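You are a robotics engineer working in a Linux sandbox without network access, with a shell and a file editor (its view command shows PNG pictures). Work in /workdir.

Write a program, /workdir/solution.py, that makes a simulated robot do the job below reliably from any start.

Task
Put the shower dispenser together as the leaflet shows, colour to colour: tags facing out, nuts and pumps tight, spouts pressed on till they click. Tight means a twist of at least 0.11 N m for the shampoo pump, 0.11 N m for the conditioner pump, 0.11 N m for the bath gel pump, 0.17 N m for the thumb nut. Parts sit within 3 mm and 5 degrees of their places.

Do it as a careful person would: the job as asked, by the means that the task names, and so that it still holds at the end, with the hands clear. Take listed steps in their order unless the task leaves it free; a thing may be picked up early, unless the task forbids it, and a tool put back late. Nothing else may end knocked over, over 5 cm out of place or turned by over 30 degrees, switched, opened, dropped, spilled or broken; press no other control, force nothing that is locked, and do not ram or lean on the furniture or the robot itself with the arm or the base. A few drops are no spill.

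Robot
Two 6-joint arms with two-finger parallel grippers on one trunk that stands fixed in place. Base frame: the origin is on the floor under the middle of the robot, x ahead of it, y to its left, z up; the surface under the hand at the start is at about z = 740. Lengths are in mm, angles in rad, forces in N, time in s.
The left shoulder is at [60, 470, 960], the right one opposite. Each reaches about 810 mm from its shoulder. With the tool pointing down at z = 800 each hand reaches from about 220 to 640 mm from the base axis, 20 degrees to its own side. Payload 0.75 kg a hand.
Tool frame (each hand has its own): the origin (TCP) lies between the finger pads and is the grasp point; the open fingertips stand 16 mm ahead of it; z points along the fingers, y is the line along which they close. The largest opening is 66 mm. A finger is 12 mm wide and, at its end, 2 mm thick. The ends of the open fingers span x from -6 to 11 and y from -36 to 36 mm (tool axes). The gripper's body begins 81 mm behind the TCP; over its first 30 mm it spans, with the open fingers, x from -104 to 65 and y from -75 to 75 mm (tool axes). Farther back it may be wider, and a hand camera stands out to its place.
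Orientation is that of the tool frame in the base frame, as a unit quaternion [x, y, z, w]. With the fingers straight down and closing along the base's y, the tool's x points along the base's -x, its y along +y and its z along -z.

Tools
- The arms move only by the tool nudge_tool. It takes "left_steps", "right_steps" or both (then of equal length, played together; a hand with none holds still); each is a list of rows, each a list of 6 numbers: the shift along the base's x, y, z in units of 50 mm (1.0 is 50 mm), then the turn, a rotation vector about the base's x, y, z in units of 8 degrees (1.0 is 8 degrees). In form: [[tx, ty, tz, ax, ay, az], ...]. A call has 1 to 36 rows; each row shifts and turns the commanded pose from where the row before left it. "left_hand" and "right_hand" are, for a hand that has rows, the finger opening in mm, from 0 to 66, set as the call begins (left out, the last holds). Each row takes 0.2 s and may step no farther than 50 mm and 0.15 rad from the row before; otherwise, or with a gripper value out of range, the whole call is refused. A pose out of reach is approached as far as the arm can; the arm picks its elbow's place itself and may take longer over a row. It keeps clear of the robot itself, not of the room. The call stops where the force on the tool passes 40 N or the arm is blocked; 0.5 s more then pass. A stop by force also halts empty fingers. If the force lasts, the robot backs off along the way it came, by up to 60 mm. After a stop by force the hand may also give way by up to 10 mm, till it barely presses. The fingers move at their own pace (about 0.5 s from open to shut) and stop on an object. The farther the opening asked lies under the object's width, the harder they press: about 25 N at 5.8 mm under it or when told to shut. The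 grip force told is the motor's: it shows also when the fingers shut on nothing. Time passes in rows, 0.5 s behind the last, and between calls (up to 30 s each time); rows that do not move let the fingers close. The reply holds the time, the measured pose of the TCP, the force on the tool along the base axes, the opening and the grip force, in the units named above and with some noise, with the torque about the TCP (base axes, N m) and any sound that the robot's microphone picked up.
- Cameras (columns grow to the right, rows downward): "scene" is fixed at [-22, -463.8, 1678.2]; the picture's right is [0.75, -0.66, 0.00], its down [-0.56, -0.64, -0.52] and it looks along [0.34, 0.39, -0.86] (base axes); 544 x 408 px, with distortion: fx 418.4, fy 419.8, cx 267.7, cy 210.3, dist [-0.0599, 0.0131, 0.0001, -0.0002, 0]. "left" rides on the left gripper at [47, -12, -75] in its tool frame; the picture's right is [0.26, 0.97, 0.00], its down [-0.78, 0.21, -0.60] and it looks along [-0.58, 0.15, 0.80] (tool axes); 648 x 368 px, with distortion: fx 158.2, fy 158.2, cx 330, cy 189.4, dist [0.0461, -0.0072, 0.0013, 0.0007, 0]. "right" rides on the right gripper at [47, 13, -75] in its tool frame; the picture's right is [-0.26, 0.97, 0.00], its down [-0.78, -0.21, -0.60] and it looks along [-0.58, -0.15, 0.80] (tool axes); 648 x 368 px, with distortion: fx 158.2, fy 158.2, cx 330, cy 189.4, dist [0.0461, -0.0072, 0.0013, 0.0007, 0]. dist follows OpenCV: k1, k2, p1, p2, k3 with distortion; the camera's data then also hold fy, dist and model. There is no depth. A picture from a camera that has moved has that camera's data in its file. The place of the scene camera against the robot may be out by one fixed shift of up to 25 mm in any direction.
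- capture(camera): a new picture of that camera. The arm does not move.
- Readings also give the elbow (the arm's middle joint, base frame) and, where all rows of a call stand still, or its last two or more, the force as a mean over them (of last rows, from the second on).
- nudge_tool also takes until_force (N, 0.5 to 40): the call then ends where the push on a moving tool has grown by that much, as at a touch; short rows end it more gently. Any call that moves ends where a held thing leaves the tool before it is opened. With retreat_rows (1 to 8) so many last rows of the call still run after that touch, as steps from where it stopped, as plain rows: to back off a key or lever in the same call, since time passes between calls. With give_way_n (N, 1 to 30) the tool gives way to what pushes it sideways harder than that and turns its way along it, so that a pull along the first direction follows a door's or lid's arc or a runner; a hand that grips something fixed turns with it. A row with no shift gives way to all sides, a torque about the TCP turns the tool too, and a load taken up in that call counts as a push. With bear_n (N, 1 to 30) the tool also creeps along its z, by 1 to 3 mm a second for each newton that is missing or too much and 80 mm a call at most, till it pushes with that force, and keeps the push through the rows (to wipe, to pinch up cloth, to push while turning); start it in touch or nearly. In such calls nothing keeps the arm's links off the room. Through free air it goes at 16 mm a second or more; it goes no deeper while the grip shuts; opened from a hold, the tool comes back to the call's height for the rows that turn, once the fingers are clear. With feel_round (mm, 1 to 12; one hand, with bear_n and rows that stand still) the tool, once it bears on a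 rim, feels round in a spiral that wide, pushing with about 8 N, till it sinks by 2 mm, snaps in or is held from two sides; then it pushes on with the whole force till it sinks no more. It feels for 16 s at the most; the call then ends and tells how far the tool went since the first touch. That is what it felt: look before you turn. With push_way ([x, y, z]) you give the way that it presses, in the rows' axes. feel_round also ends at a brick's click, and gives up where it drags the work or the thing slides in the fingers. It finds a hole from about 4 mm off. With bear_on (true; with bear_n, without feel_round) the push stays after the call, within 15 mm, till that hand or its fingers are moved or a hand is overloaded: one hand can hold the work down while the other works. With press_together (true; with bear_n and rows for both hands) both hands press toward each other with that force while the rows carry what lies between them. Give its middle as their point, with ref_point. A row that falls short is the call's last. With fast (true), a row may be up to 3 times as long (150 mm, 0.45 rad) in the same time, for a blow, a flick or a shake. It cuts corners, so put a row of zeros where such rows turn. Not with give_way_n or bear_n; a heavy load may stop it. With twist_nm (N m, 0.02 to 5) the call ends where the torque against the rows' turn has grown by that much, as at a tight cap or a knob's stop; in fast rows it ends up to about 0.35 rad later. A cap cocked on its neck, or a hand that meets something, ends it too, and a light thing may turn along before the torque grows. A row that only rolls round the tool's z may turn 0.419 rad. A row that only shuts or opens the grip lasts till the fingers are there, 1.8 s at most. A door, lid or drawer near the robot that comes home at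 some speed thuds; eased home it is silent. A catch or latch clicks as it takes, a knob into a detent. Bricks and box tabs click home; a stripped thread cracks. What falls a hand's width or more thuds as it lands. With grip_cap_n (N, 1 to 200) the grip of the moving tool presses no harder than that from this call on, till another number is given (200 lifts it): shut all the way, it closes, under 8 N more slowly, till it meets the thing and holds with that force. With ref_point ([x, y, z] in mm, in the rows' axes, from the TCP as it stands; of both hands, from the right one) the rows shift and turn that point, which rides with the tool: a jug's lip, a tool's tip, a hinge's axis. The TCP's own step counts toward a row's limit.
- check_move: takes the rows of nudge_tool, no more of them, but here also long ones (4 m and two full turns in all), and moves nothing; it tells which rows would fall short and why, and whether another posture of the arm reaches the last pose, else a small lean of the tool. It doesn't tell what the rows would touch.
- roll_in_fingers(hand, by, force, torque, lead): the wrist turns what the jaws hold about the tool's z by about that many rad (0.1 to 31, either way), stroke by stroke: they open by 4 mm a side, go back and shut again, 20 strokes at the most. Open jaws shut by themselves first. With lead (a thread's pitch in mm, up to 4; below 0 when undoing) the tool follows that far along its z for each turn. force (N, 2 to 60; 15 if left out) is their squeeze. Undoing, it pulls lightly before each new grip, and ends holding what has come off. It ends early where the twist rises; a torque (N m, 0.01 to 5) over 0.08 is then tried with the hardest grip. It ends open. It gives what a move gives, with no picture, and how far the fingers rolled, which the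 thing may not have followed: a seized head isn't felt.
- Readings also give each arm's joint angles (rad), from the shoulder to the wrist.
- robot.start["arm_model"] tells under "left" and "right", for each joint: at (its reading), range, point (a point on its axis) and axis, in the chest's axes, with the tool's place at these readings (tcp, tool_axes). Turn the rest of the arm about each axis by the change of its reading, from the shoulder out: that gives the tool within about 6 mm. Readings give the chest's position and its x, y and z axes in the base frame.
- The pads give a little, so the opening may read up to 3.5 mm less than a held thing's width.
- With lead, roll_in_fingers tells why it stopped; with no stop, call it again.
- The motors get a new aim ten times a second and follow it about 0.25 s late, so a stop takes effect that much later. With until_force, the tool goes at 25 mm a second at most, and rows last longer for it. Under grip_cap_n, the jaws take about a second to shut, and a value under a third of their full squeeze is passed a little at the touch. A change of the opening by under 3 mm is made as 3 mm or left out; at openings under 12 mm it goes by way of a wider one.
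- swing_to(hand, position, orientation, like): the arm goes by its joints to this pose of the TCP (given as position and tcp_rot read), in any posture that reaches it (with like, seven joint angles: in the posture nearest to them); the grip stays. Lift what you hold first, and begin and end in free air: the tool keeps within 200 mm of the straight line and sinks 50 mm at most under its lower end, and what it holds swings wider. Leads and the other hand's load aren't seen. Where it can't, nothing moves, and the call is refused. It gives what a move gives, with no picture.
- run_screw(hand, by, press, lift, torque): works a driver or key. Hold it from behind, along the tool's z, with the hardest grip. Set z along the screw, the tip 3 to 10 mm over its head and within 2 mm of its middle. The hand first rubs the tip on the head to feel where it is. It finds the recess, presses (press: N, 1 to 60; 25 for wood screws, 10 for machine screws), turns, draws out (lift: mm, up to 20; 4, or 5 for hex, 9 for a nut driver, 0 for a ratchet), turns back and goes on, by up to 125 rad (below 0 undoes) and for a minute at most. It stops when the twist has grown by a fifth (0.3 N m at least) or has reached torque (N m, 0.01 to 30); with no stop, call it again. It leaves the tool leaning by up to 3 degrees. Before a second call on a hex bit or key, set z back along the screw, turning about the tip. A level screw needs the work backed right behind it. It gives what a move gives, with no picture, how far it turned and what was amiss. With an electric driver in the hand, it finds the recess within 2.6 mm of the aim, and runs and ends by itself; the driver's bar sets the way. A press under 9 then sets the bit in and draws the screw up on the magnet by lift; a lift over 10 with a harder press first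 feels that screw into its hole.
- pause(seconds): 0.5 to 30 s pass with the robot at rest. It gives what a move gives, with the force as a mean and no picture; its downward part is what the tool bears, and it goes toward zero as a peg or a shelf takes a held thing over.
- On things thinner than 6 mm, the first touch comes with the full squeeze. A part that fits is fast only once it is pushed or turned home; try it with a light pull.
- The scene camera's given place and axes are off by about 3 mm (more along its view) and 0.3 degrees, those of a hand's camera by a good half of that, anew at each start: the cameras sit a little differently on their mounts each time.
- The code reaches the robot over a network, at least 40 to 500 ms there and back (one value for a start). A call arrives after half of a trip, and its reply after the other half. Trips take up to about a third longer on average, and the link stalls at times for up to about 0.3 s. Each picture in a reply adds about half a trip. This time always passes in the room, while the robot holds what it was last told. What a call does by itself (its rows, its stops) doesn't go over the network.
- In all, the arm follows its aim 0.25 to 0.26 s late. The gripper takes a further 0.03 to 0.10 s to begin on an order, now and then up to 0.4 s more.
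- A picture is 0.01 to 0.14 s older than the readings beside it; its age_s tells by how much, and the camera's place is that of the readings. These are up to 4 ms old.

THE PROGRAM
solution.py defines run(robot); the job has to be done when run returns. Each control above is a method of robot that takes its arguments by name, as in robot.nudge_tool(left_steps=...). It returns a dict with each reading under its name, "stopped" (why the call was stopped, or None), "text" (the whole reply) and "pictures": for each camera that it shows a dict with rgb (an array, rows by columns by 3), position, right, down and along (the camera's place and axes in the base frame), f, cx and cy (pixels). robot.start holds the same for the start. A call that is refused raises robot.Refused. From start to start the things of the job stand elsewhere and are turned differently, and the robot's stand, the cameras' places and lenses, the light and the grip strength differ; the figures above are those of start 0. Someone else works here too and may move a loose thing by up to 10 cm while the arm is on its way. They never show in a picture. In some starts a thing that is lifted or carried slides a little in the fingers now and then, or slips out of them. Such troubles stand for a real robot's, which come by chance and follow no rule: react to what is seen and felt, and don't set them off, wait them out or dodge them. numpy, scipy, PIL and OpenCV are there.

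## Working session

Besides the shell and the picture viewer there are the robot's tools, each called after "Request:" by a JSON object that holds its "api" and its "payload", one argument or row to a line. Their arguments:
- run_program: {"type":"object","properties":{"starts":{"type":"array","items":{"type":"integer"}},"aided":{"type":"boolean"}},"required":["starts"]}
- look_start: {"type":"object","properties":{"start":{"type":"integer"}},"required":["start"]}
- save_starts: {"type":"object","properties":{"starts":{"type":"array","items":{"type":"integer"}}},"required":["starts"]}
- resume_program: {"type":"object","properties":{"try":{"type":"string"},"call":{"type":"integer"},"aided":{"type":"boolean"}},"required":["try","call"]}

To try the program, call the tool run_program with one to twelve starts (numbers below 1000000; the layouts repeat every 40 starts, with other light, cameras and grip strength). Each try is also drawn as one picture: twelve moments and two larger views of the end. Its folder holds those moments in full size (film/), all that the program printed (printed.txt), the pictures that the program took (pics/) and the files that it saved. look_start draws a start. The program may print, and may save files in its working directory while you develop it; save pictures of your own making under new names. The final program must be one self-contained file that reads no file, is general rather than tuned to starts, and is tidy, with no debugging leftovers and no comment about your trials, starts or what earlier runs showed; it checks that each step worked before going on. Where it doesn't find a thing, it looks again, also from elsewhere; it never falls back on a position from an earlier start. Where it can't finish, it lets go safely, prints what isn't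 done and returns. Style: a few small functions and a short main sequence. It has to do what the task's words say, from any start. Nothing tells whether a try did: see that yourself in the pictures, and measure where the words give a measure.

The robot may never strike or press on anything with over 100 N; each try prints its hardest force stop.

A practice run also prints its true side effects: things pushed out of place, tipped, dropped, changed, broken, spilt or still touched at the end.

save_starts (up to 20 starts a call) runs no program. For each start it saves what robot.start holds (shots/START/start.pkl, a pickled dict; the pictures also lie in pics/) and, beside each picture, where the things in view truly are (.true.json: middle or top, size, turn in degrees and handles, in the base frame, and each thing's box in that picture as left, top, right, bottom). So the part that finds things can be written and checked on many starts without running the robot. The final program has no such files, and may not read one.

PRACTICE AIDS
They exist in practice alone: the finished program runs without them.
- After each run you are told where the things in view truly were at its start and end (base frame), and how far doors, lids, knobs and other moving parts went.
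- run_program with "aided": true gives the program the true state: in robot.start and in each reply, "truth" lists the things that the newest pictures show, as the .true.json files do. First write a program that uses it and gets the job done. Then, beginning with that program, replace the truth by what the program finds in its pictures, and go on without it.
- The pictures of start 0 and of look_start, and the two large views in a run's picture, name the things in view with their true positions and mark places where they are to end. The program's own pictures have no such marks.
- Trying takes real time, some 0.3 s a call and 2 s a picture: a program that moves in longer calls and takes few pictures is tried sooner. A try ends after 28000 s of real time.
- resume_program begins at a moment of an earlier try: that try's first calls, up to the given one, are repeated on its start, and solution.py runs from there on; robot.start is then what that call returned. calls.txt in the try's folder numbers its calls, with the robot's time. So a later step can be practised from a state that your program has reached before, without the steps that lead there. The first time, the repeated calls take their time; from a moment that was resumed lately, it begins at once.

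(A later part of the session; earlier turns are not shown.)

```bash
cd /workdir/src && cat par.sh && cat dry.py && (export OMP_NUM_THREADS=1; nohup ./par.sh dry.py 29 34 30 31 38 22 > /tmp/dry.out 2>&1 &) ; cat g_job.py
```

```text
#!/bin/bash
# par.sh script args...: runs the script on each arg, two at a time
export OMP_NUM_THREADS=1 OPENBLAS_NUM_THREADS=1
s=$1; shift; printf '%s\n' "$@" | xargs -P2 -n1 python3 /workdir/src/$s 2>&1 | tee /tmp/par_out | grep -v "^    " | awk "!s[\$0]++" | sort -n -s
# dry.py layouts: runs the job's logic with the hands' work faked
from fake import *
import g_job,f_bench,time,traceback
out=[]
import re
EDGE={int(d.split('start')[-1].split('/')[0])%40:float(m) for d in sorted(glob.glob('/workdir/runs/0[45]*/notes.txt')) for m in re.findall(r'\] edge (\S+)',open(d).read())[:1]}
def follow(s,path,push=None,opening=None,**k):
    s.q=path[-1]
    if opening: s.opening=opening
Arm.follow=follow;Arm.look=lambda s:None;Arm.hold=lambda s,t,i=None:s.__dict__.update(held=t,in_hand=i)
for n in('locate','read_tag','check_seat','check_holder','checkpoint'): setattr(g_job,n,lambda *a:None)
g_job.look_at=lambda *a:[]
def nm(p): return p.name[0]+type(p).__name__[:2]
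def pick_up(b,t,h): a=h.arm;a.q=above(h);a.opening=h.width-1.5;a.hold(t,inv(h.grip));t.pose=None;out.append(f' {nm(t)}{a.side[0].upper()}{"t"*(h.width==4)}{h.cost:.0f}')
def put_in(b,a,g):
    p=a.held;travel(b,a,a.joints(shift(*way_up(p,g,inv(a.in_hand),p.ledges))@g@inv(a.in_hand)));l=leaning(g@inv(a.in_hand))/1.2/DEG;p.seat=inv(b.calibration.holder())@g;a.hold(None)
    if l>25 and not isinstance(p,Pump): out.append(f'/{l:.0f}')
    elif out[-1][0]==' ' and out[-1][5:].isdigit() and int(out[-1][5:])<6: out.pop()
def put_down(b,a,s):
    p=a.held;travel(b,a,a.joints(shift(*way_up(p,s,inv(a.in_hand)))@shift(z=-SET_DOWN)@s@inv(a.in_hand)));p.pose=shift(z=-SET_DOWN)@s;a.hold(None);out.append('>')
def screw_tight(b,p):
    w=best_stroke(b.room(p),b.arms,p,b.calibration.holder()@p.place);p.seat=p.place
    if not w[0]: raise OutOfReach('turn')
    l=leaning(w[2])/1.2/DEG
    if l>13: out.append(f' [{nm(p)}{l:.0f}:{w[3]-w[4]:.1f}]')
def drag(b,t,h,way):
    travel(b,h.arm,above(h),min(66,h.width+WIDE));h.arm.q=h.arm.joints(shift(*h.way)@way[-1]@h.grip);t.pose=way[-1];g=six_of(way[-1])/UNITS;out.append(f' {t.name.upper()[:4]}({g[0]:.0f},{g[1]:.0f},{g[5]:.0f})')
    if t is b.holder: b.calibration.loosen_holder(0,t.pose)
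def install(b,p):
    try:
        g_job.bring(b,p)
        if p.thread: screw_tight(b,p)
    except Trouble as t:
        out.append(f' !!{t}');pickle.dump((b,None),open(f'/tmp/fail_{S}_{nm(p)}.pkl','wb'));b.waiting=[]
        for a in b.arms: a.hold(None);a.q=home(a)
    p.seat=p.place;p.done=True
for f in(pick_up,put_in,put_down,screw_tight,drag,install): setattr(g_job,f.__name__,f)
if __name__=='__main__':
  for S in map(int,sys.argv[1:]):
    notes.STATE['f']=open(f'/tmp/dry{S}.txt','w');b=bench_of(S,S//40);out.clear();b.edge=EDGE.get(S%40,max(170,b.plate.pose[0,3]-80));t0=time.time()
    try: g_job.make_room(b)
    except Trouble as t: out.append(f' !!{t}');pickle.dump((b,None),open(f'/tmp/fail_{S}_room.pkl','wb'));b.waiting=[]
    out.append(' |');t1=time.time();pickle.dump((b,None),open(f'/tmp/room_{S}.pkl','wb'))
    for step in b.steps:
        while p:=next_part(b,step): install(b,p)
    try: g_job.put_stand_back(b)
    except Trouble as t: out.append(f' !!{t}')
    print(S,''.join(out),' ;',round(t1-t0),round(time.time()-t1),flush=True)
from f_bench import *  # DEV
from notes import compare, checkpoint  # DEV

# ---------------------------------------------------------------- close looks


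def around(pose, reach):
    x, y = pose[:2, 3]
    return x - reach, x + reach, y - reach, y + reach


def locate(bench, picture, thing):
    """Bring the pose of a loose thing up to date from a close picture; it becomes None if the thing is gone."""
    view, old = bench.view(picture, thing), thing.pose
    fit = fit_on_table([view], thing, old, 5)
    for gain, rest in [(0, shift(*-old[:2, 3], -TABLE) @ old)] + [(0.2, rest) for rest in thing.rests]:
        if fit.share < 0.75:
            found = Finder([picture], [inv(view[1])], around(old, 24)).scan(thing, rest, 3)
            fits = [fit_on_table([view], thing, pose, 5) for _, pose in found]
            fit = max((other for other in fits if other.worth() > fit.worth() + gain), key=Fit.worth, default=fit)
    note('locate', thing.name, fit.share, fit.count, gap(old, fit.pose) / UNITS, compare(bench, thing, fit.pose))  # DEV
    unmoved = thing.model.material[0] in BAY and norm(gap(old, fit.pose) * [1, 1, 1, 40, 40, 40]) < 3.5
    if fit.share > (0.25 if unmoved else 0.5):
        thing.last_seen, thing.pose = old, thing.turned_like(fit.pose, old)
    else:
        thing.lose()
        find_things(bench, [picture], [thing], around(old, 130))


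def look_round(bench, thing, spot):
    """Look from low down and from up to three sides for a thing that is still missing."""
    arm = min(bench.arms, key=lambda arm: norm(spot[:3, 3] - SHOULDER[arm.side]))
    way, pictures = bearing(arm, spot[:, 3]), []
    for aside in (0, 0.8, -0.8):
        if thing.pose is None:
            eye = np.r_[spot[:2, 3], TABLE] + apply(turn(2, way + aside), (-60, 0, 175))
            pictures += look_from(bench, stances(arm, eye, way + aside) + stances(arm, eye + 70 * UP, way + aside))
            find_things(bench, pictures, [thing] * (len(pictures) > 1), around(spot, 170))


def search(bench, thing):
    """Look for a thing round where it was last seen, then all over the table, then from lower down, then under the pumps."""
    if thing.last_seen is not None:
        look_round(bench, thing, thing.last_seen)
        if thing.pose is None:
            take_stock(bench)
    for x, y in product((300, 550), (-400, -150, 150, 400)):
        look_round(bench, thing, on_table(x, y, 0))
    for pump, spot in [(part, part.pose) for part in bench.loose_parts() if isinstance(part, Pump)]:
        if thing.pose is None and isinstance(thing, Nut):
            with suppress(OutOfReach):
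                move_aside(bench, pump)
                look_round(bench, thing, spot)
    if thing.pose is None:
        raise Trouble(f"the {thing.name} is not to be seen")


def ink(picture, pose, low, high):
    """How dark the darkest line is between two heights on the front of a tag at a pose in the camera's frame."""
    face = np.stack(np.meshgrid(np.arange(-14, 15), -2, np.arange(low - 7, high + 8), indexing="ij"), -1)[:, 0]
    rows = sample(picture.rgb, picture.pixels(apply(pose, face))).mean(0) + 7
    light, colour = np.log(rows.sum(1)), np.ptp(rows, axis=1) / rows.max(1)
    bare = light * (colour > 0.65 * np.median(colour))
    return max(min(bare[k - 7:k].max(), bare[k:k + 8].max()) - light[k] for k in range(7, len(light) - 7))


def read_tag(bench, tag):
    """Find out which face of a tag bears the print, looking first at the likelier one, and flip its pose to suit."""
    front = np.array([-1, 0, 0]) if tag.last_seen is None else -tag.pose[:3, 1]
    tag.pose = max((tag.pose @ spin for spin in spins(2)), key=lambda pose: -pose[:3, 1] @ (front + 2 * UP))
    for side in (-1, 1):
        for picture in look_at(bench, apply(tag.pose, tag.model.centre), side * tag.pose[:3, 1]):
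            locate(bench, picture, tag)
            if tag.pose is None:
                return
            frame, lying = inv(bench.calibration.camera(picture)), abs(tag.pose[2, 1]) > 0.7
            facing = [tag.pose @ flip for flip in tag.flips if inv(frame @ tag.pose @ flip)[1, 3] < 0]
            pose = max(facing, key=lambda pose: pose[2, 2] * (not lying) + ink(picture, frame @ pose, 25, 29) - ink(picture, frame @ pose, 5, 9))
            note('ink', side, ink(picture, frame @ pose, 14, 22))  # DEV
            printed = ink(picture, frame @ pose, 14, 22) > 0.045
            if printed or lying:
                tag.pose = pose if printed else pose @ turn(2, np.pi)
                return


def study_grip(bench, arm, turned=0.07):
    """Measure how the held thing sits in the fingers, in which a spout may have turned by that angle; gives the picture."""
    picture, thing, hand = arm.look(), arm.held, inv(bench.calibration.mount(arm))
    old = arm.in_hand  # DEV
    if isinstance(thing, (Nut, Spout)):
        spread = [2, 0.4, 0.7, 0.03, 0] if isinstance(thing, Nut) else [2, 0.4, 2, 0.15, turned]
        arm.in_hand = fit_by_contrast(picture, hand, thing.model, arm.in_hand, spread)
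    else:
        arm.in_hand = fit_by_edges((picture, hand, bench.view(picture)[2]), thing, arm.in_hand)
    note('in hand', thing.name, six_of(inv(PADS) @ arm.in_hand @ inv(old) @ PADS) / UNITS)  # DEV
    picture.screens.append((thing.model, hand @ arm.in_hand))
    return picture


def seat_shown(bench, picture, part):
    """How surely a picture shows a part where it has been put: 0, 1 or 2."""
    watch_holder(bench, picture)
    view, spread = bench.view(picture, part), np.array([1.5, 1.5, 1, 0.02, 0.02, 0.04]) * (1 + part.thread / 6)
    fit = max((Fit([view], part.model, shift(z=z) @ part.pose, spread) for z in {0, part.thread}), key=Fit.worth)
    miss = six_of(inv(part.pose) @ part.turned_like(fit.pose, part.pose))
    note('seat', part.name, fit.share, fit.count, miss / UNITS, compare(bench, part, part.pose))  # DEV
    near = norm(miss[:3]) < 4.5 + 1.3 * part.thread and norm(miss[3:]) < (6 + part.thread) * DEG
    return near * sum(fit.share > part.faint + more for more in (0, 0.15))


def check_seat(bench, part):
    """Make sure by one clear picture or two faint ones that a part sits where it has been put."""
    point, back, sure = apply(part.pose, part.model.points[0]), bench.holder.pose[:3, 1], 0
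    close = (picture for normal in (-back, UP, back) for picture in look_at(bench, point, normal))
    for picture in chain([arm.look() for arm in bench.arms if not arm.parked], close):
        sure += seat_shown(bench, picture, part)
        if sure > 1:
            return
    part.lose()
    raise Trouble(f"the {part.name} does not sit right")


def spout_angle(bench, spout):
    """By what angle a seated spout is turned from the front, as far as that can be seen."""
    for picture in look_at(bench, apply(spout.pose, spout.model.centre), UP):
        check_holder(bench, picture)
        goal = bench.calibration.holder() @ spout.place
        return gap(goal, fit_by_contrast(picture, bench.view(picture)[1], spout.model, goal, [1.5, 1.5, 0.7, 0, 0.15]))[5]
    return 0.0


# ---------------------------------------------------------------- handling


def above(hold):
    return hold.arm.joints(shift(*hold.way) @ hold.pose @ hold.grip)


def choose(bench, thing, plan):
    """The first of the ways to move a thing, as plan(room, holds) gives them, for which the arm finds its routes."""
    room = bench.room(thing)
    holds = [Hold(0, arm, inv(arm.in_hand), arm.opening + 1.5) for arm in bench.arms if arm.held is thing]
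    options = list(plan(room, holds or list(takes(room, fresh_holds(bench.arms, thing), thing, thing.pose))))
    for tries, put in product((0, 400), options):
        arm, start = put.arm, put.arm.q if holds else above(put.then)
        if route(room, arm, start, above(put), put.width, thing, inv(put.grip), tries):
            if holds or route(bench.room(), arm, arm.q, start, min(66, put.width + WIDE), tries=tries):
                note('chose', thing.name, arm.side, put.cost, put.width, put.pose[:3, 3], leaning(put.pose @ put.grip) / 1.2 / DEG, tries)  # DEV
                return put
    raise OutOfReach(f"no hand can move the {thing.name}")


def approach(bench, thing, plan):
    """Bring a hand over a thing till a close picture shows it there; gives how to take it and where to put it."""
    for _ in range(5):
        if thing.pose is None:
            search(bench, thing)
        if isinstance(thing, Tag):
            read_tag(bench, thing)
        elif take_cost(bench.arms, bench.room(thing).poses, thing) > AWKWARD:
            for picture in look_at(bench, apply(thing.pose, thing.model.centre), UP):
                locate(bench, picture, thing)
        if thing.pose is None:
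            continue
        lay_bare(bench, thing)
        put = choose(bench, thing, plan)
        thing.tried += (put,)
        travel(bench, put.arm, above(put.then), min(66, put.width + WIDE))
        locate(bench, put.arm.look(), thing)
        for hold in takes(bench.room(thing), [put.then], thing, thing.pose) if thing.pose is not None else ():
            if norm(gap(hold.pose @ hold.grip, put.then.pose @ put.grip) * [1, 1, 1, 50, 50, 50]) < 12:
                return hold, put
    raise Trouble(f"the {thing.name} does not stay where it is seen")


def grasp(hold):
    arm, tool = hold.arm, hold.pose @ hold.grip
    arm.go(shift(*hold.way * 0.7) @ tool)
    arm.go(shift(*unit(hold.way) * 3) @ tool, 15)
    arm.settle(tool, 1.0)
    arm.jaws(0)
    note('grasp', hold.width, arm.opening, arm.grip, six_of(inv(tool) @ arm.tool()) / UNITS)  # DEV
    if not max(0.8, hold.width - 4.5) < arm.opening < hold.width + 3:
        raise Trouble("the fingers did not shut as they should")


def pick_up(bench, thing, hold):
    arm = hold.arm
    grasp(hold)
    x, _, z = (inv(arm.tool()) @ hold.pose @ hold.grip)[:3, 3]
    arm.hold(thing, shift(x, 0, z) @ inv(hold.grip))
    thing.pose = None
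    arm.go(shift(*hold.way) @ hold.pose @ hold.grip, 12)
    study_grip(bench, arm, 0.15)


def height_over(arm, tool):
    return (arm.tool() @ PADS - tool @ PADS)[2, 3]


def sink(arm, tool, floor):
    """Lower the held part step by step, till it is down to a height over a pose or sinks no more; gives its height."""
    before, height = np.inf, height_over(arm, tool)
    while floor < height < before - 1:
        arm.go(shift(z=height - 3) @ tool, 3, 2)
        before, height = height, height_over(arm, tool)
    note('sink', gap(tool, arm.tool()) / UNITS)  # DEV
    return height


def gauge(arm, tool, ledge):
    """Touch the stud with the nut off its middle; gives the tool pose that this shows to be right.

    A nut that touches much too soon has slid away from the camera, which a picture hardly shows.
    """
    beside = shift(*6 * tool[:2, 1]) @ tool
    arm.go(shift(z=ledge + 9) @ beside, 15)
    arm.settle(shift(z=ledge + 8) @ beside)
    arm.go(shift(z=ledge + 2) @ beside, 3, 0)
    early = sink(arm, beside, ledge - 9) - ledge
    if abs(early) > 8:
        raise Trouble(f"the {arm.held.name} does not meet its stud")
    arm.go(shift(z=ledge + early + 7) @ beside, 5)
    sight = unit((tool @ arm.in_hand - tool @ arm.mount)[:3, 3])
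    return shift(*sight[:2] * max(0, early - 1.5) / min(sight[2], -0.7), early) @ tool


def pass_ledge(arm, tool, ledge):
    """Lower the held part into an opening, feeling round for it if the part catches."""
    part, floor = arm.held, max(0, ledge - 30)
    arm.go(shift(z=ledge + 6) @ tool, 15)
    arm.settle(shift(z=ledge + 5.5) @ tool, 0.7)
    arm.go(shift(z=ledge - 2) @ tool, 3, 0)
    height, drift = sink(arm, tool, floor - 5), np.zeros(2)
    for size, rock in ((0.7, 0), (1, 0.7), (1.3, 2.5), (0.7, 1.5), (1.7, 0), (0, 0)):
        if not -4 < height < ledge + 15:
< truncated lines 289-338 >
...ge in part.ledges:
        tool = goal @ inv(arm.in_hand)
        pass_ledge(arm, gauge(arm, tool, ledge) if isinstance(part, Nut) else tool, ledge)
        study_grip(bench, arm, 0.035)
        note('passed', tilt_of(arm.tool() @ arm.in_hand) / DEG, compare(bench, part, arm.tool() @ arm.in_hand))  # DEV
        if tilt_of(arm.tool() @ arm.in_hand) > 16 * DEG:
            raise Trouble(f"the {part.name} has tipped over in the fingers")
    if isinstance(part, Spout):
        press_home(bench, arm, goal)
    part.seat, part.turned = seat, 0.0
    release(arm)
    note('placed', compare(bench, part, bench.calibration.holder() @ seat))  # DEV


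def put_down(bench, arm, spot):
    """Set the held thing down on the table."""
    tool = shift(z=-SET_DOWN) @ spot @ inv(arm.in_hand)
    travel(bench, arm, arm.joints(shift(*way_up(arm.held, spot, inv(arm.in_hand))) @ tool))
    arm.go(shift(z=7) @ tool, 15)
    arm.go(shift(z=-2) @ tool, 3, 2)
    note('set down', gap(tool, arm.tool()) / UNITS)  # DEV
    release(arm)


def point_spout(bench, spout):
    """Turn a spout that has ended askew to the front. Against its pump's thread only the play of the refill may be used."""
    angle = spout_angle(bench, spout)
    note('spout angle', angle / DEG, compare(bench, spout, spout.pose))  # DEV
    holds = takes(bench.room(spout), usual_holds(bench.arms, spout), spout, spout.pose) if abs(angle) > 3 * DEG else ()
    for hold in islice(holds, 1):
        arm = hold.arm
        travel(bench, arm, above(hold), hold.width + WIDE)
        grasp(hold)
        arm.hold(spout, inv(arm.tool()) @ spout.pose)
        arm.go(spout.pose @ turn(2, np.clip(-0.8 * angle, -7 * DEG, 3.5 * DEG)) @ inv(arm.in_hand), 5, 1)
        release(arm)
        note('spout angle', spout_angle(bench, spout) / DEG, compare(bench, spout, spout.pose))  # DEV


def stroke(arm, axis, grip, first, last, part, slowly):
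    """Grip a part anew and turn it, fast while it is far from the thread's end; tells whether the twist stopped it."""
    arm.swing(axis, grip, arm.angle_round(axis, grip, first, last), first, 0.4)
    arm.settle(axis @ turn(2, first) @ grip, 1.8)
    arm.jaws(0)
    if abs(arm.opening + 1 - part.hold[1]) > 3.5:
        part.missed += 1
        if part.missed % 2 == 0:
            part.lose()
        raise Moved(f"the {part.name} is not between the fingers")
    span, step = (0.9, 0.04) if slowly else (first - last, 0.4) if part.turned + first - last < part.whole_turn() - 1.2 else (5, 0.14)
    try:
        arm.swing(shift(z=-1.5) @ axis, grip, first, max(last, first - span), step, twist_nm=part.twists[slowly])
    except Stopped:
        if "torque" not in arm.reply["stopped"]:
            raise
    turned, tight = first - arm.angle_round(axis, grip, first, last), bool(arm.reply["stopped"])
    note('stroke', turned, tight, arm.opening, gap(axis @ turn(2, first - turned) @ grip, arm.tool())[:5] / UNITS[:5], arm.reply[arm.side + '_moment'], arm.sounds)  # DEV
    part.turned += max(turned, 0.1)
    arm.jaws(part.hold[1] + NARROW)
    return tight


def screw_tight(bench, part):
    """Run a part down its thread till the twist grows, then tighten it slowly."""
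    worth, *choice = best_stroke(bench.room(part), bench.arms, part, bench.calibration.holder() @ part.place)
    if not worth:
        raise OutOfReach(f"no hand can turn the {part.name}")
    arm, grip, first, last = choice
    note('screw', arm.side, leaning(grip) / 1.2 / DEG, first - last)  # DEV
    travel(bench, arm, arm.joints(shift(z=40) @ bench.calibration.holder() @ part.place @ turn(2, first) @ grip), part.hold[1] + NARROW)
    check_holder(bench, arm.look())
    arm.go(shift(z=part.thread) @ bench.calibration.holder() @ part.place @ turn(2, first) @ grip, 12)
    strokes = stops = 0
    while stops < 2 or stops < 5 and part.turned < part.whole_turn() - 2:
        part.seat = shift(z=0.6 * part.thread * max(0, 1 - part.turned / part.whole_turn())) @ part.place
        tight = stroke(arm, bench.calibration.holder() @ part.seat, grip, first, last, part, stops > 0)
        strokes, stops = strokes + 1, (stops + 1) * tight
        if part.turned > 1.3 * part.whole_turn() + 8:
            part.turned = 0.0
            raise Trouble(f"the {part.name} does not get tight")
        if strokes % 3 == 0:
            check_holder(bench, arm.look(), 1.5)
    note('screwed', part.turned / 2 / np.pi, compare(bench, part, bench.calibration.holder() @ part.place))  # DEV
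    part.seat = part.place
    arm.go(shift(z=45) @ arm.tool(), 15)


def fetch(bench, part, plan):
    """Get a part into a hand; gives where to put it."""
    if any(arm.held is part for arm in bench.arms):
        return choose(bench, part, plan)
    hold, put = approach(bench, part, plan)
    pick_up(bench, part, hold)
    return put


def bring(bench, part):
    """Take a part to its place on the holder: by way of the table if it is far, or would not go in as it is held."""
    def goal():
        return bench.calibration.holder() @ part.place @ shift(z=part.thread)

    if any(arm.held is part and arm.tries > (not isinstance(part, Nut)) for arm in bench.arms):
        with suppress(OutOfReach):
            move_aside(bench, part)
    for _ in range(4):
        put = fetch(bench, part, lambda room, holds: transfers(room, bench.arms, holds, part, goal()))
        if norm(gap(put.pose, goal())[:3]) < 1:
            return put_in(bench, put.arm, put.pose)
        put_down(bench, put.arm, put.pose)
    raise Trouble(f"the {part.name} cannot be brought to its place")


# ---------------------------------------------------------------- making room


def move_aside(bench, part, way=()):
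    """Put a part where it is easy to take and not in the holder's way."""
    def plan(room, holds):
        later = Room(room.poses + [(Dispenser, pose) for pose in (bench.holder.pose, *way[::-3])], room.edge)
        return set_downs(later, holds, part, usual_holds(bench.arms, part), (380, 0.8 * SHOULDER[holds[0].arm.side][1])) if holds else []

    put = fetch(bench, part, plan)
    put_down(bench, put.arm, put.pose)


def drag(bench, thing, hold, way):
    """Slide the holder or the pump stand over the table, pulling as hard as it takes."""
    arm, pull = hold.arm, np.zeros(3)
    note('drag', thing.name, arm.side, hold.grip[:3, 3], gap(way[0], way[-1]) / UNITS)  # DEV
    travel(bench, arm, above(hold), min(66, hold.width + WIDE))
    if thing is bench.holder:
        check_holder(bench, arm.look())
    grasp(hold)
    for pose in way[1:] + way[-1:] * 4:
        if norm(gap(arm.tool(), way[-1] @ hold.grip)[:2]) > 4:
            arm.follow(arm.path(line(arm.tool(), pose @ hold.grip, 6)), pull)
            pull += 0.12 * gap(arm.tool(), pose @ hold.grip)[:3] * [1, 1, 0]
            pull *= min(1, 14 / norm(pull))
            note('pull', pull, gap(arm.tool(), pose @ hold.grip) / UNITS)  # DEV
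    arm.relax()
    arm.hold(thing, inv(hold.grip))
    release(arm)
    if thing is bench.holder:
        bench.calibration.loosen_holder(0, thing.pose)
        find_holder_again(bench)


def pull_holder(bench, hold, way):
    for part in in_the_way(bench.loose_parts(), way):
        move_aside(bench, part, way)
    drag(bench, bench.holder, hold, way)


def blockers(bench, part):
    """The things that have to make way before a part can be taken."""
    others = sorted(bench.known(part), key=lambda thing: (isinstance(thing, (Holder, PumpStand)), norm(gap(thing.pose, part.pose)[:2])))[::-1]
    if take_cost(bench.arms, bench.room(part).poses, part) < AWKWARD:
        return []
    movable = [thing for thing in others if isinstance(thing, PumpStand) or thing in bench.loose_parts() or (thing,) == bench.built()]
    stay, found = [(thing, thing.pose) for thing in others if thing not in movable], []
    limit = max(AWKWARD, take_cost(bench.arms, stay, part) + 6)
    for thing in movable:
        if norm(gap(thing.pose, part.pose)[:2]) > 300 or take_cost(bench.arms, [*stay, (thing, thing.pose)], part) < limit:
            stay.append((thing, thing.pose))
        else:
            found.append(thing)
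    return found[::-1]


def clear_away(bench, thing, part):
    """Move a thing that keeps the hands from a part."""
    if thing is bench.stand:
        thing.first_pose = thing.pose if thing.first_pose is None else thing.first_pose
        for _, hold, way in stand_shifts(bench.room(), bench.arms, thing, part)[:1]:
            drag(bench, thing, hold, way)
    elif thing is bench.holder:
        fixed = [(other, other.pose) for other in bench.known() if isinstance(other, Fixture)]
        options = islice(pulls(bench.room(), bench.arms, thing, bench.loose_parts()), 40)
        options = [(cost + take_cost(bench.arms, [*fixed, (thing, way[-1])], part), hold, way) for cost, hold, way in options if not in_the_way([part], way)]
        for _, hold, way in sorted(options, key=itemgetter(0))[:1]:
            pull_holder(bench, hold, way)
    else:
        move_aside(bench, thing)


def lay_bare(bench, part):
    """Move away whatever keeps the hands from a part, as far as that can be done."""
    bench.waiting.append(part)
    for thing in blockers(bench, part):
        note('blocked', part.name, 'by', thing.name)  # DEV
        if thing not in bench.waiting:
            with suppress(OutOfReach):
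                clear_away(bench, thing, part)
    bench.waiting.pop()


def draw_near(bench, parts):
    """Draw the holder to where the places of some parts are within easy reach."""
    for _ in range(4):
        best = next(pulls(bench.room(), bench.arms, bench.holder, parts), [np.inf])
        note('remoteness', remoteness(bench.holder.pose, parts), best[0])  # DEV
        if best[0] > remoteness(bench.holder.pose, parts):
            return
        pull_holder(bench, *best[1:])


def make_room(bench):
    """Draw the holder within easy reach, and fetch the parts that lie on it or that it would hide once it is full."""
    if bench.built() != (bench.holder,): return  # DEV
    draw_near(bench, bench.loose_parts())
    for part in bench.loose_parts():
        later = [(thing, thing.pose) for thing in bench.known() if isinstance(thing, Fixture) and not isinstance(thing, PumpStand)]
        hidden = isinstance(part, (Nut, Pump, Spout)) and take_cost(bench.arms, [*later, (Dispenser, bench.holder.pose)], part) > AWKWARD
        if hidden or in_the_way([part], [bench.holder.pose]):
            note('early', part.name, hidden)  # DEV
            with suppress(OutOfReach):
                move_aside(bench, part)


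def put_stand_back(bench):
    stand, first = bench.stand, bench.stand.first_pose
    if first is not None and norm(gap(stand.pose, first)[:2]) > 38:
        near = [pose for pose in line(stand.pose, first, 8) if norm(gap(pose, first)[:2]) < 36]
        for hold, way in slides(bench.room(), bench.arms, stand, near[::-1]):
            return drag(bench, stand, hold, way)
        raise OutOfReach("no hand can put the pump stand back")


# ---------------------------------------------------------------- the job


def back_off(bench):
    """After a trouble: note what has left the fingers, and take the working hand out, upward or along the fingers."""
    for arm in bench.arms:
        if not arm.parked:
            if arm.held is not None and ("left the tool" in str(arm.reply["stopped"]) or arm.opening < max(0.8, arm.held_width - 8)):
                arm.held.last_seen = arm.tool() @ arm.in_hand
                arm.hold(None)
            if arm.held is None:
                arm.jaws(min(66, arm.opening + NARROW))
            room, tool = bench.room(), arm.tool()
            rise = (45 if arm.held is None else max(arm.held.ledges) + 25) - max(0, tool[2, 3] - TABLE - 150)
            paths = [arm.path([shift(*way * k) @ tool for k in np.arange(0, max(1, rise), 8)]) for way in (UP, 0.2 * UP - tool[:3, 2])]
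            free = [min(room.clearance(arm, q, arm.opening) for q in path[len(path) // 2:]) for path in paths]
            arm.follow(paths[int(free[0] < min(2, free[1]))])


def recover(bench, part=None):
    """After a trouble, get back to where work on a part can begin anew."""
    bench.waiting.clear()
    back_off(bench)
    if isinstance(bench.trouble, Moved):
        find_holder_again(bench)
    for arm in bench.arms:
        if arm.held not in (None, part):
            move_aside(bench, arm.held)
    if isinstance(bench.trouble, OutOfReach) and part in bench.known():
        with suppress(OutOfReach):
            draw_near(bench, [part])
    if isinstance(bench.trouble, OutOfReach) and part in bench.loose_parts():
        for other in [other for other in bench.loose_parts() if other is not part and abs(other.pose[1, 3]) < 180][:2]:
            with suppress(OutOfReach):
                move_aside(bench, other)
        part.lose()
    bench.trouble = None


def persist(bench, work, *what, attempts=8):
    """Do a piece of work, and after a trouble try it again from where things stand."""
    for _ in range(attempts):
        try:
            if bench.trouble:
                recover(bench, *what)
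            return work(bench, *what)
        except Trouble as trouble:
            note('TROUBLE', trouble)  # DEV
            bench.trouble = trouble
            checkpoint(bench, None)  # DEV
    raise bench.trouble


def install(bench, part):
    if part.seat is None:
        bring(bench, part)
    if isinstance(part, Spout):
        point_spout(bench, part)
    elif not isinstance(part, Nut):
        check_seat(bench, part)
    if part.thread:
        screw_tight(bench, part)
    part.done = True


def next_part(bench, step):
    """Of a step's parts that are left, one that lies free and belongs farthest from the hand on its side."""
    def urgency(part):
        if part.pose is None:
            return 0
        shoulder = SHOULDER["left" if part.pose[1, 3] > 0 else "right"]
        return norm((bench.holder.pose @ part.place)[:3, 3] - shoulder) - 200 * covered(bench.room(part).poses, part)
    return max((part for part in step if not part.done), key=urgency, default=None)


def assemble(bench):
    checkpoint(bench, bench.holder)  # DEV
    with suppress(Trouble):
        for part in chain(*bench.steps):
            if part.pose is None:
                persist(bench, search, part, attempts=2)
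    with suppress(Trouble):
        persist(bench, make_room)
    for step in bench.steps:
        while part := next_part(bench, step):
            checkpoint(bench, part)  # DEV
            persist(bench, install, part)


def run(robot):
    bench = Bench(robot)
    try:
        persist(bench, get_bearings, attempts=3)
        assemble(bench)
    except Trouble as trouble:
        print(f"Stopped: {trouble}. Not done:", ", ".join(part.name for part in chain(*bench.steps) if not part.done))
    for tidy_up in (put_stand_back, park):
        try:
            persist(bench, tidy_up)
        except Trouble as trouble:
            print(f"Not tidied up: {trouble}.")
```

```bash
cd /workdir/src && sed -n 218,275p g_job.py; cat f_bench.py
```

```text
    arm.settle(shift(z=ledge + 8) @ beside)
    arm.go(shift(z=ledge + 2) @ beside, 3, 0)
    early = sink(arm, beside, ledge - 9) - ledge
    if abs(early) > 8:
        raise Trouble(f"the {arm.held.name} does not meet its stud")
    arm.go(shift(z=ledge + early + 7) @ beside, 5)
    sight = unit((tool @ arm.in_hand - tool @ arm.mount)[:3, 3])
    return shift(*sight[:2] * max(0, early - 1.5) / min(sight[2], -0.7), early) @ tool


def pass_ledge(arm, tool, ledge):
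    """Lower the held part into an opening, feeling round for it if the part catches."""
    part, floor = arm.held, max(0, ledge - 30)
    arm.go(shift(z=ledge + 6) @ tool, 15)
    arm.settle(shift(z=ledge + 5.5) @ tool, 0.7)
    arm.go(shift(z=ledge - 2) @ tool, 3, 0)
    height, drift = sink(arm, tool, floor - 5), np.zeros(2)
    for size, rock in ((0.7, 0), (1, 0.7), (1.3, 2.5), (0.7, 1.5), (1.7, 0), (0, 0)):
        if not -4 < height < ledge + 15:
            break
        if height < floor + part.proud and (floor or norm(gap(tool, arm.tool())[:2]) < 7):
            return
        if size:
            drift = np.clip(drift + gap(tool, arm.tool())[:2] / 2, -3.5, 3.5)
            arm.rake(shift(*-drift, height - 0.5) @ tool, size * part.feel, rock / part.model.corners[:, 0].max())
            dropped = height_over(arm, tool) < height - 1.5
            note('raked', size, gap(tool, arm.tool()) / UNITS)  # DEV
            height = sink(arm, shift(*gap(tool, arm.tool())[:2] if dropped else -drift) @ tool, floor - 5)
    if not (isinstance(part, Pump) and -4 < height < ledge + 7 < 20):
        raise Trouble(f"the {part.name} does not go in")


def press_home(bench, arm, goal):
    """Turn a spout to the front and press till it clicks; from then on it must not be twisted, or its pump comes loose."""
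    for _ in range(3):
        pose = arm.tool() @ arm.in_hand
        angle = gap(pose, goal)[5]
        note('yaw', angle / DEG, compare(bench, arm.held, pose))  # DEV
        if abs(angle) < 1.2 * DEG:
            break
        arm.go(pose @ turn(2, angle) @ inv(arm.in_hand), 5, 1.5)
        study_grip(bench, arm, 0.02)
    tool = shift(z=-2) @ arm.tool()
    for push in (9, 13, 17, 22, 28):
        if "snap" not in arm.sounds:
            arm.follow(arm.path([tool] * 2), -push * UP)
            note('press', push, gap(tool, arm.tool()) / UNITS, arm.reply[arm.side + '_wrist_force'], arm.sounds)  # DEV
    arm.follow([arm.q], -3 * UP)
    if "snap" not in arm.sounds:
        raise Trouble(f"the {arm.held.name} does not click")


def release(arm):
    thing, rise = arm.held, way_up(arm.held, arm.tool() @ arm.in_hand, inv(arm.in_hand))
    thing.pose = arm.tool() @ arm.in_hand
    arm.hold(None)
    arm.jaws(min(66, arm.opening + 1.5 + NARROW))
    arm.go(shift(*rise) @ arm.tool(), 15)
from e_plan import *  # DEV

# ---------------------------------------------------------------- what is where

PRODUCT = {"green": "shampoo", "pink": "conditioner", "yellow": "bath gel"}
MIDDLE_OF_TABLE, NEAR_SIDE = (180, 750, -400, 400), (100, 450, -600, 600)
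HOLDER_VIEWS = ((50, 15, 0, 0), (30, 10, 55, 0), (90, 30, 45, 45), (70, 30, 0, 0), (30, 10, -55, 0), (90, 30, -45, -45))
TABLE_VIEWS = ((270, 130), (420, 130), (560, 150), (570, 450), (420, 450), (260, 450))


class Bench:
    """The two arms and all that is known of the things on the table."""

    def __init__(self, robot):
        def three(kind, y, z):
            return [kind(f"{PRODUCT[colour]} {kind.__name__.lower()}", shift(x, y, z), colour) for colour, x in BAY.items()]
        self.robot, self.calibration, self.waiting, self.edge, self.trouble = robot, Calibration(), [], 0.0, None
        self.arms = [Arm(robot, side, self.calibration) for side in SHOULDER]
        self.holder, self.plate = Holder("holder", np.eye(4)), Plate("lock plate", shift(0, ROW, 121.5))
        self.stand, self.plate_rest = PumpStand("pump stand"), PlateRest("plate rest")
        tags, refills, pumps, spouts = three(Tag, CLIP, 8), three(Refill, ROW, 8), three(Pump, ROW, 132), three(Spout, ROW, 158)
        nuts = [Nut("thumb nut", shift(x, ROW, 127.5)) for x in (-POST, POST)]
        self.steps = [tags, refills, [self.plate], nuts, pumps, spouts]
        self.things = [self.holder, Leaflet("leaflet"), Roll("roll"), self.stand, self.plate, self.plate_rest,
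                       TagStand("tag stand"), *refills, *pumps, *spouts, *tags, *nuts]

    def known(self, *but):
        """The things whose poses are known; those that sit on the holder go with it."""
        for thing in self.things:
            if thing.seat is not None:
                thing.pose = self.calibration.holder() @ thing.seat
        return [thing for thing in self.things if thing.pose is not None and thing not in but]

    def built(self):
        return self.holder, *(thing for thing in self.things if thing.done)

    def room(self, *but):
        return Room([(thing, thing.pose) for thing in self.known(*but)], self.edge)

    def loose_parts(self):
        return [thing for thing in self.known() if thing.place is not None and thing.seat is None]

    def view(self, picture, *but):
        """A picture as a view of the base frame, with all that may hide a thing in it."""
        frame = inv(self.calibration.camera(picture))
        return picture, frame, picture.screens + [(thing.model, frame @ thing.pose) for thing in self.known(*but)]


def move(bench, arm, q, opening=None):
    """Take an arm, with what it holds, to some joint readings."""
    paths = (route(bench.room(), arm, arm.q, q, opening or arm.opening, arm.held, arm.in_hand, tries) for tries in (0, 2000) if q is not None)
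    path = next(filter(None, paths), None)
    if path is None:
        raise Trouble(f"the {arm.side} arm finds no clear way")
    arm.parked = False
    arm.follow(path, opening=opening if arm.held is None else None)


def park(bench, but=None):
    for arm in bench.arms:
        if not arm.parked and arm is not but:
            move(bench, arm, home(arm))
            arm.parked = True


def travel(bench, arm, q, opening=None):
    """Move an arm once the other has made way."""
    park(bench, arm)
    move(bench, arm, q, opening)


def bearing(arm, point):
    return np.arctan2(*(point[:2] - SHOULDER[arm.side][:2])[::-1])


def look_from(bench, places, opening=14):
    """A picture from the first of some (arm, tool pose) that can be got to: a list of one, or of none."""
    room = bench.room()
    for arm, tool in places:
        q = arm.joints(tool, [0.1, 0.1, 0.1, 0.1, 0.15, 0.1])
        if q is not None and room.clearance(arm, q, opening) > 15 and route(room, arm, arm.q, q, opening, arm.held, arm.in_hand):
            travel(bench, arm, q, opening)
            return [arm.look()]
    return []


def stances(arm, spot, yaw, lean=0, aside=0.0):
    """Poses of a hand at a spot, leaning out more and more."""
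    return [(arm, shift(*spot) @ tool_down(yaw, lean * DEG, bearing(arm, spot) + aside)) for lean in range(lean, 66, 8)]


def look_at(bench, point, normal):
    """A close picture of a point, from the side that a normal tells."""
    def cost(place):
        arm, tool = place
        sight = point - apply(tool, arm.mount[:3, 3])
        return norm(sight) / 40 + leaning(tool) + arm.parked + norm(point - SHOULDER[arm.side]) / 100 - 12 * min(-unit(sight) @ normal, 0.65) - sight[0] / 200
    places = [(arm, shift(*point) @ tool_down(yaw * DEG, lean * DEG, bearing(arm, point)) @ shift(0.66 * far, 0, -far))
              for arm, far, yaw, lean in product(bench.arms, (65, 110, 170), range(0, 360, 20), (0, 15, 30, 45, 60))]
    return look_from(bench, sorted(places, key=cost), 66)


@lru_cache(1)
def joined(things):
    """One model of the holder and the parts on it."""
    return Model([(material, apply(thing.place, corners)) for thing in things for material, corners in thing.model.pieces], 2.5)


def fit_holder(bench, view, guesses, reaches=(10, 8, 6, 4, 3, 2)):
    """The holder's pose in the camera's frame, from the best of some guesses in the base frame."""
    picture, frame, screens = view
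    fits = [Fit([(picture, np.eye(4), screens)], joined(bench.built()), frame @ guess, [10] * 3 + [0.06] * 3, reaches) for guess in guesses]
    return max(fits, key=Fit.worth)


def sight_holder(bench, picture, camera):
    """Where one picture shows the holder: a list of one pose, or of none.

    It looks much the same one bay to either side, so that is tried too.
    """
    found, view = Finder([picture], [camera], MIDDLE_OF_TABLE).scan(bench.holder, np.eye(4), 2), (picture, inv(camera), None)
    guesses = [pose @ spin @ shift(y=y) for (_, pose), spin, y in product(found, spins(2), (-12, 0, 12))]
    if bench.holder.seat is not None:
        guesses += [bench.calibration.holder() @ shift(x, y) for x, y in product((-22, 0, 22), repeat=2)]
    fit = fit_holder(bench, view, guesses)
    fit = fit_holder(bench, view, [camera @ fit.pose @ shift(x) for x in BAY.values()])
    note('sight holder', fit.share, fit.count, six_of(camera @ fit.pose) / UNITS)  # DEV
    return [camera @ fit.pose] if fit.share > 0.6 and fit.count > 80 else []


def watch_holder(bench, picture, anywhere=False):
    """Refine the calibration by a picture of the holder. Tells whether it was there; None if too little of it is in view."""
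    calibration, view = bench.calibration, bench.view(picture, *bench.built())
    guesses = sight_holder(bench, picture, calibration.camera(picture)) if anywhere else [calibration.holder()]
    if not guesses:
        return False
    fit = fit_holder(bench, view, guesses, (6, 4, 3, 2))
    if fit.share < 0.68:
        wide = fit_holder(bench, view, guesses + [guesses[0] @ shift(*12 * spin[:2, 0]) for spin in spins(4)])
        fit = wide if wide.worth() > max(0.48, fit.worth() + 0.1) else fit
    if fit.worth() < 0.4:
        note('holder unseen', fit.share, fit.count, fit.shown)  # DEV
        return False if fit.shown > 100 and fit.share < 0.33 else None
    calibration.loosen_joints(picture.arm.side)
    calibration.learn(lambda x: inv(calibration.camera(picture, x)) @ calibration.holder(x), fit)
    return True


def find_holder_again(bench):
    """Look where the holder has got to."""
    for normal in (UP, *-np.eye(3)[:2], np.eye(3)[1]):
        for picture in look_at(bench, apply(bench.calibration.holder(), (0, -40, 130)), normal):
            bench.calibration.loosen_holder(20)
            if watch_holder(bench, picture, True) or watch_holder(bench, picture):
                return
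    raise Trouble("the holder is not to be seen")


def check_holder(bench, picture, crept=0.5):
    before = bench.calibration.holder()
    bench.calibration.loosen_holder(crept)
    if watch_holder(bench, picture) is False or norm(gap(before, bench.calibration.holder())[:2]) > 15:
        raise Moved("the holder is not where it was")


def watch_fingers(bench, picture):
    """Refine the camera's place on the hand by how it shows the fingers."""
    def expected(x=None):
        return inv(bench.calibration.mount(picture.arm, x))
    model = picture.screens[0][0]
    bench.calibration.learn(expected, Fit([(picture, np.eye(4), [])], model, expected(), [1.5] * 3 + [0.003] * 3, (10, 6, 4, 3, 2)))
    picture.screens = [(model, expected())]


def calibrate(bench, arm):
    """Look at the holder from several sides, to learn where the hand truly is."""
    good = 0
    for back, lean, yaw, aside in HOLDER_VIEWS * 2:
        centre = bench.calibration.holder()[:3, 3]
        way, beyond = bearing(arm, centre), max(0, norm((centre - SHOULDER[arm.side])[:2]) - 670)
        spot = centre + apply(turn(2, way) @ shift(-beyond) @ turn(2, aside * DEG), (-back, 0, 200))
        for picture in look_from(bench, stances(arm, spot, way + yaw * DEG, lean, aside * DEG), 66 if good % 3 else 30):
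            watch_fingers(bench, picture)
            good += bool(good and watch_holder(bench, picture) or watch_holder(bench, picture, True))
        if good == len(HOLDER_VIEWS):
            return
    if good < 3:
        raise Trouble(f"the {arm.side} camera does not show the holder")


def table_views(bench, arm):
    out = np.sign(SHOULDER[arm.side][1])
    for x, y in TABLE_VIEWS:
        yield from look_from(bench, stances(arm, np.array([x, y * out, 980]), -15 * DEG * out))


def find_holder(bench, picture):
    """Find roughly where the holder stands, by the scene camera's picture or else by the hands' cameras."""
    for view in chain([picture], *(table_views(bench, arm) for arm in bench.arms)):
        for pose in sight_holder(bench, view, view.given):
            bench.holder.seat = np.eye(4)
            return bench.calibration.loosen_holder(30, pose)
    raise Trouble("the holder is not to be seen")


def find_things(bench, pictures, things, area):
    """Look for some things in pictures: first the plain cases, lying the usual way, then the others."""
    finder = Finder(pictures, [bench.calibration.camera(picture) for picture in pictures], area)
    for thing in bench.known():
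        finder.rule_out(thing)
    for (least, ways), thing in product([(0.62, 1), (0.44, None)] + [(0.25, None)] * (len(pictures) > 2), things):
        if thing.pose is None and least < 0.4 and thing.last_seen is not None and thing.model.material[0] in BAY:
            thing.pose = finder.find_propped(thing, bench.known())
        if thing.pose is None:
            thing.pose = finder.find(thing, thing.rests[:ways], bench.known(), least)
            if thing.pose is not None:
                note('found', thing.name, finder.last, six_of(thing.pose) / UNITS)  # DEV
                finder.rule_out(thing)


def take_stock(bench):
    """Look over the whole table for everything that is not on the holder."""
    pictures = [picture for arm in bench.arms[::-1] for picture in table_views(bench, arm)]
    loose = [thing for thing in bench.things if thing.seat is None and thing is not bench.plate_rest]
    for thing in loose:
        thing.pose = thing.pose if isinstance(thing, Fixture) else None
    bench.edge = Finder(pictures, list(map(bench.calibration.camera, pictures)), NEAR_SIDE).table_edge()
    note('edge', bench.edge)  # DEV
    find_things(bench, pictures, loose, (bench.edge - 15, 920, -635, 650))


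def get_bearings(bench):
    park(bench)
    find_holder(bench, Picture(bench.robot.capture(camera="scene")["pictures"]["scene"]))
    for arm in bench.arms:
        calibrate(bench, arm)
    take_stock(bench)
    if bench.plate.pose is not None:
        bench.plate_rest.pose = bench.plate.pose @ inv(Plate.rests[0])
```

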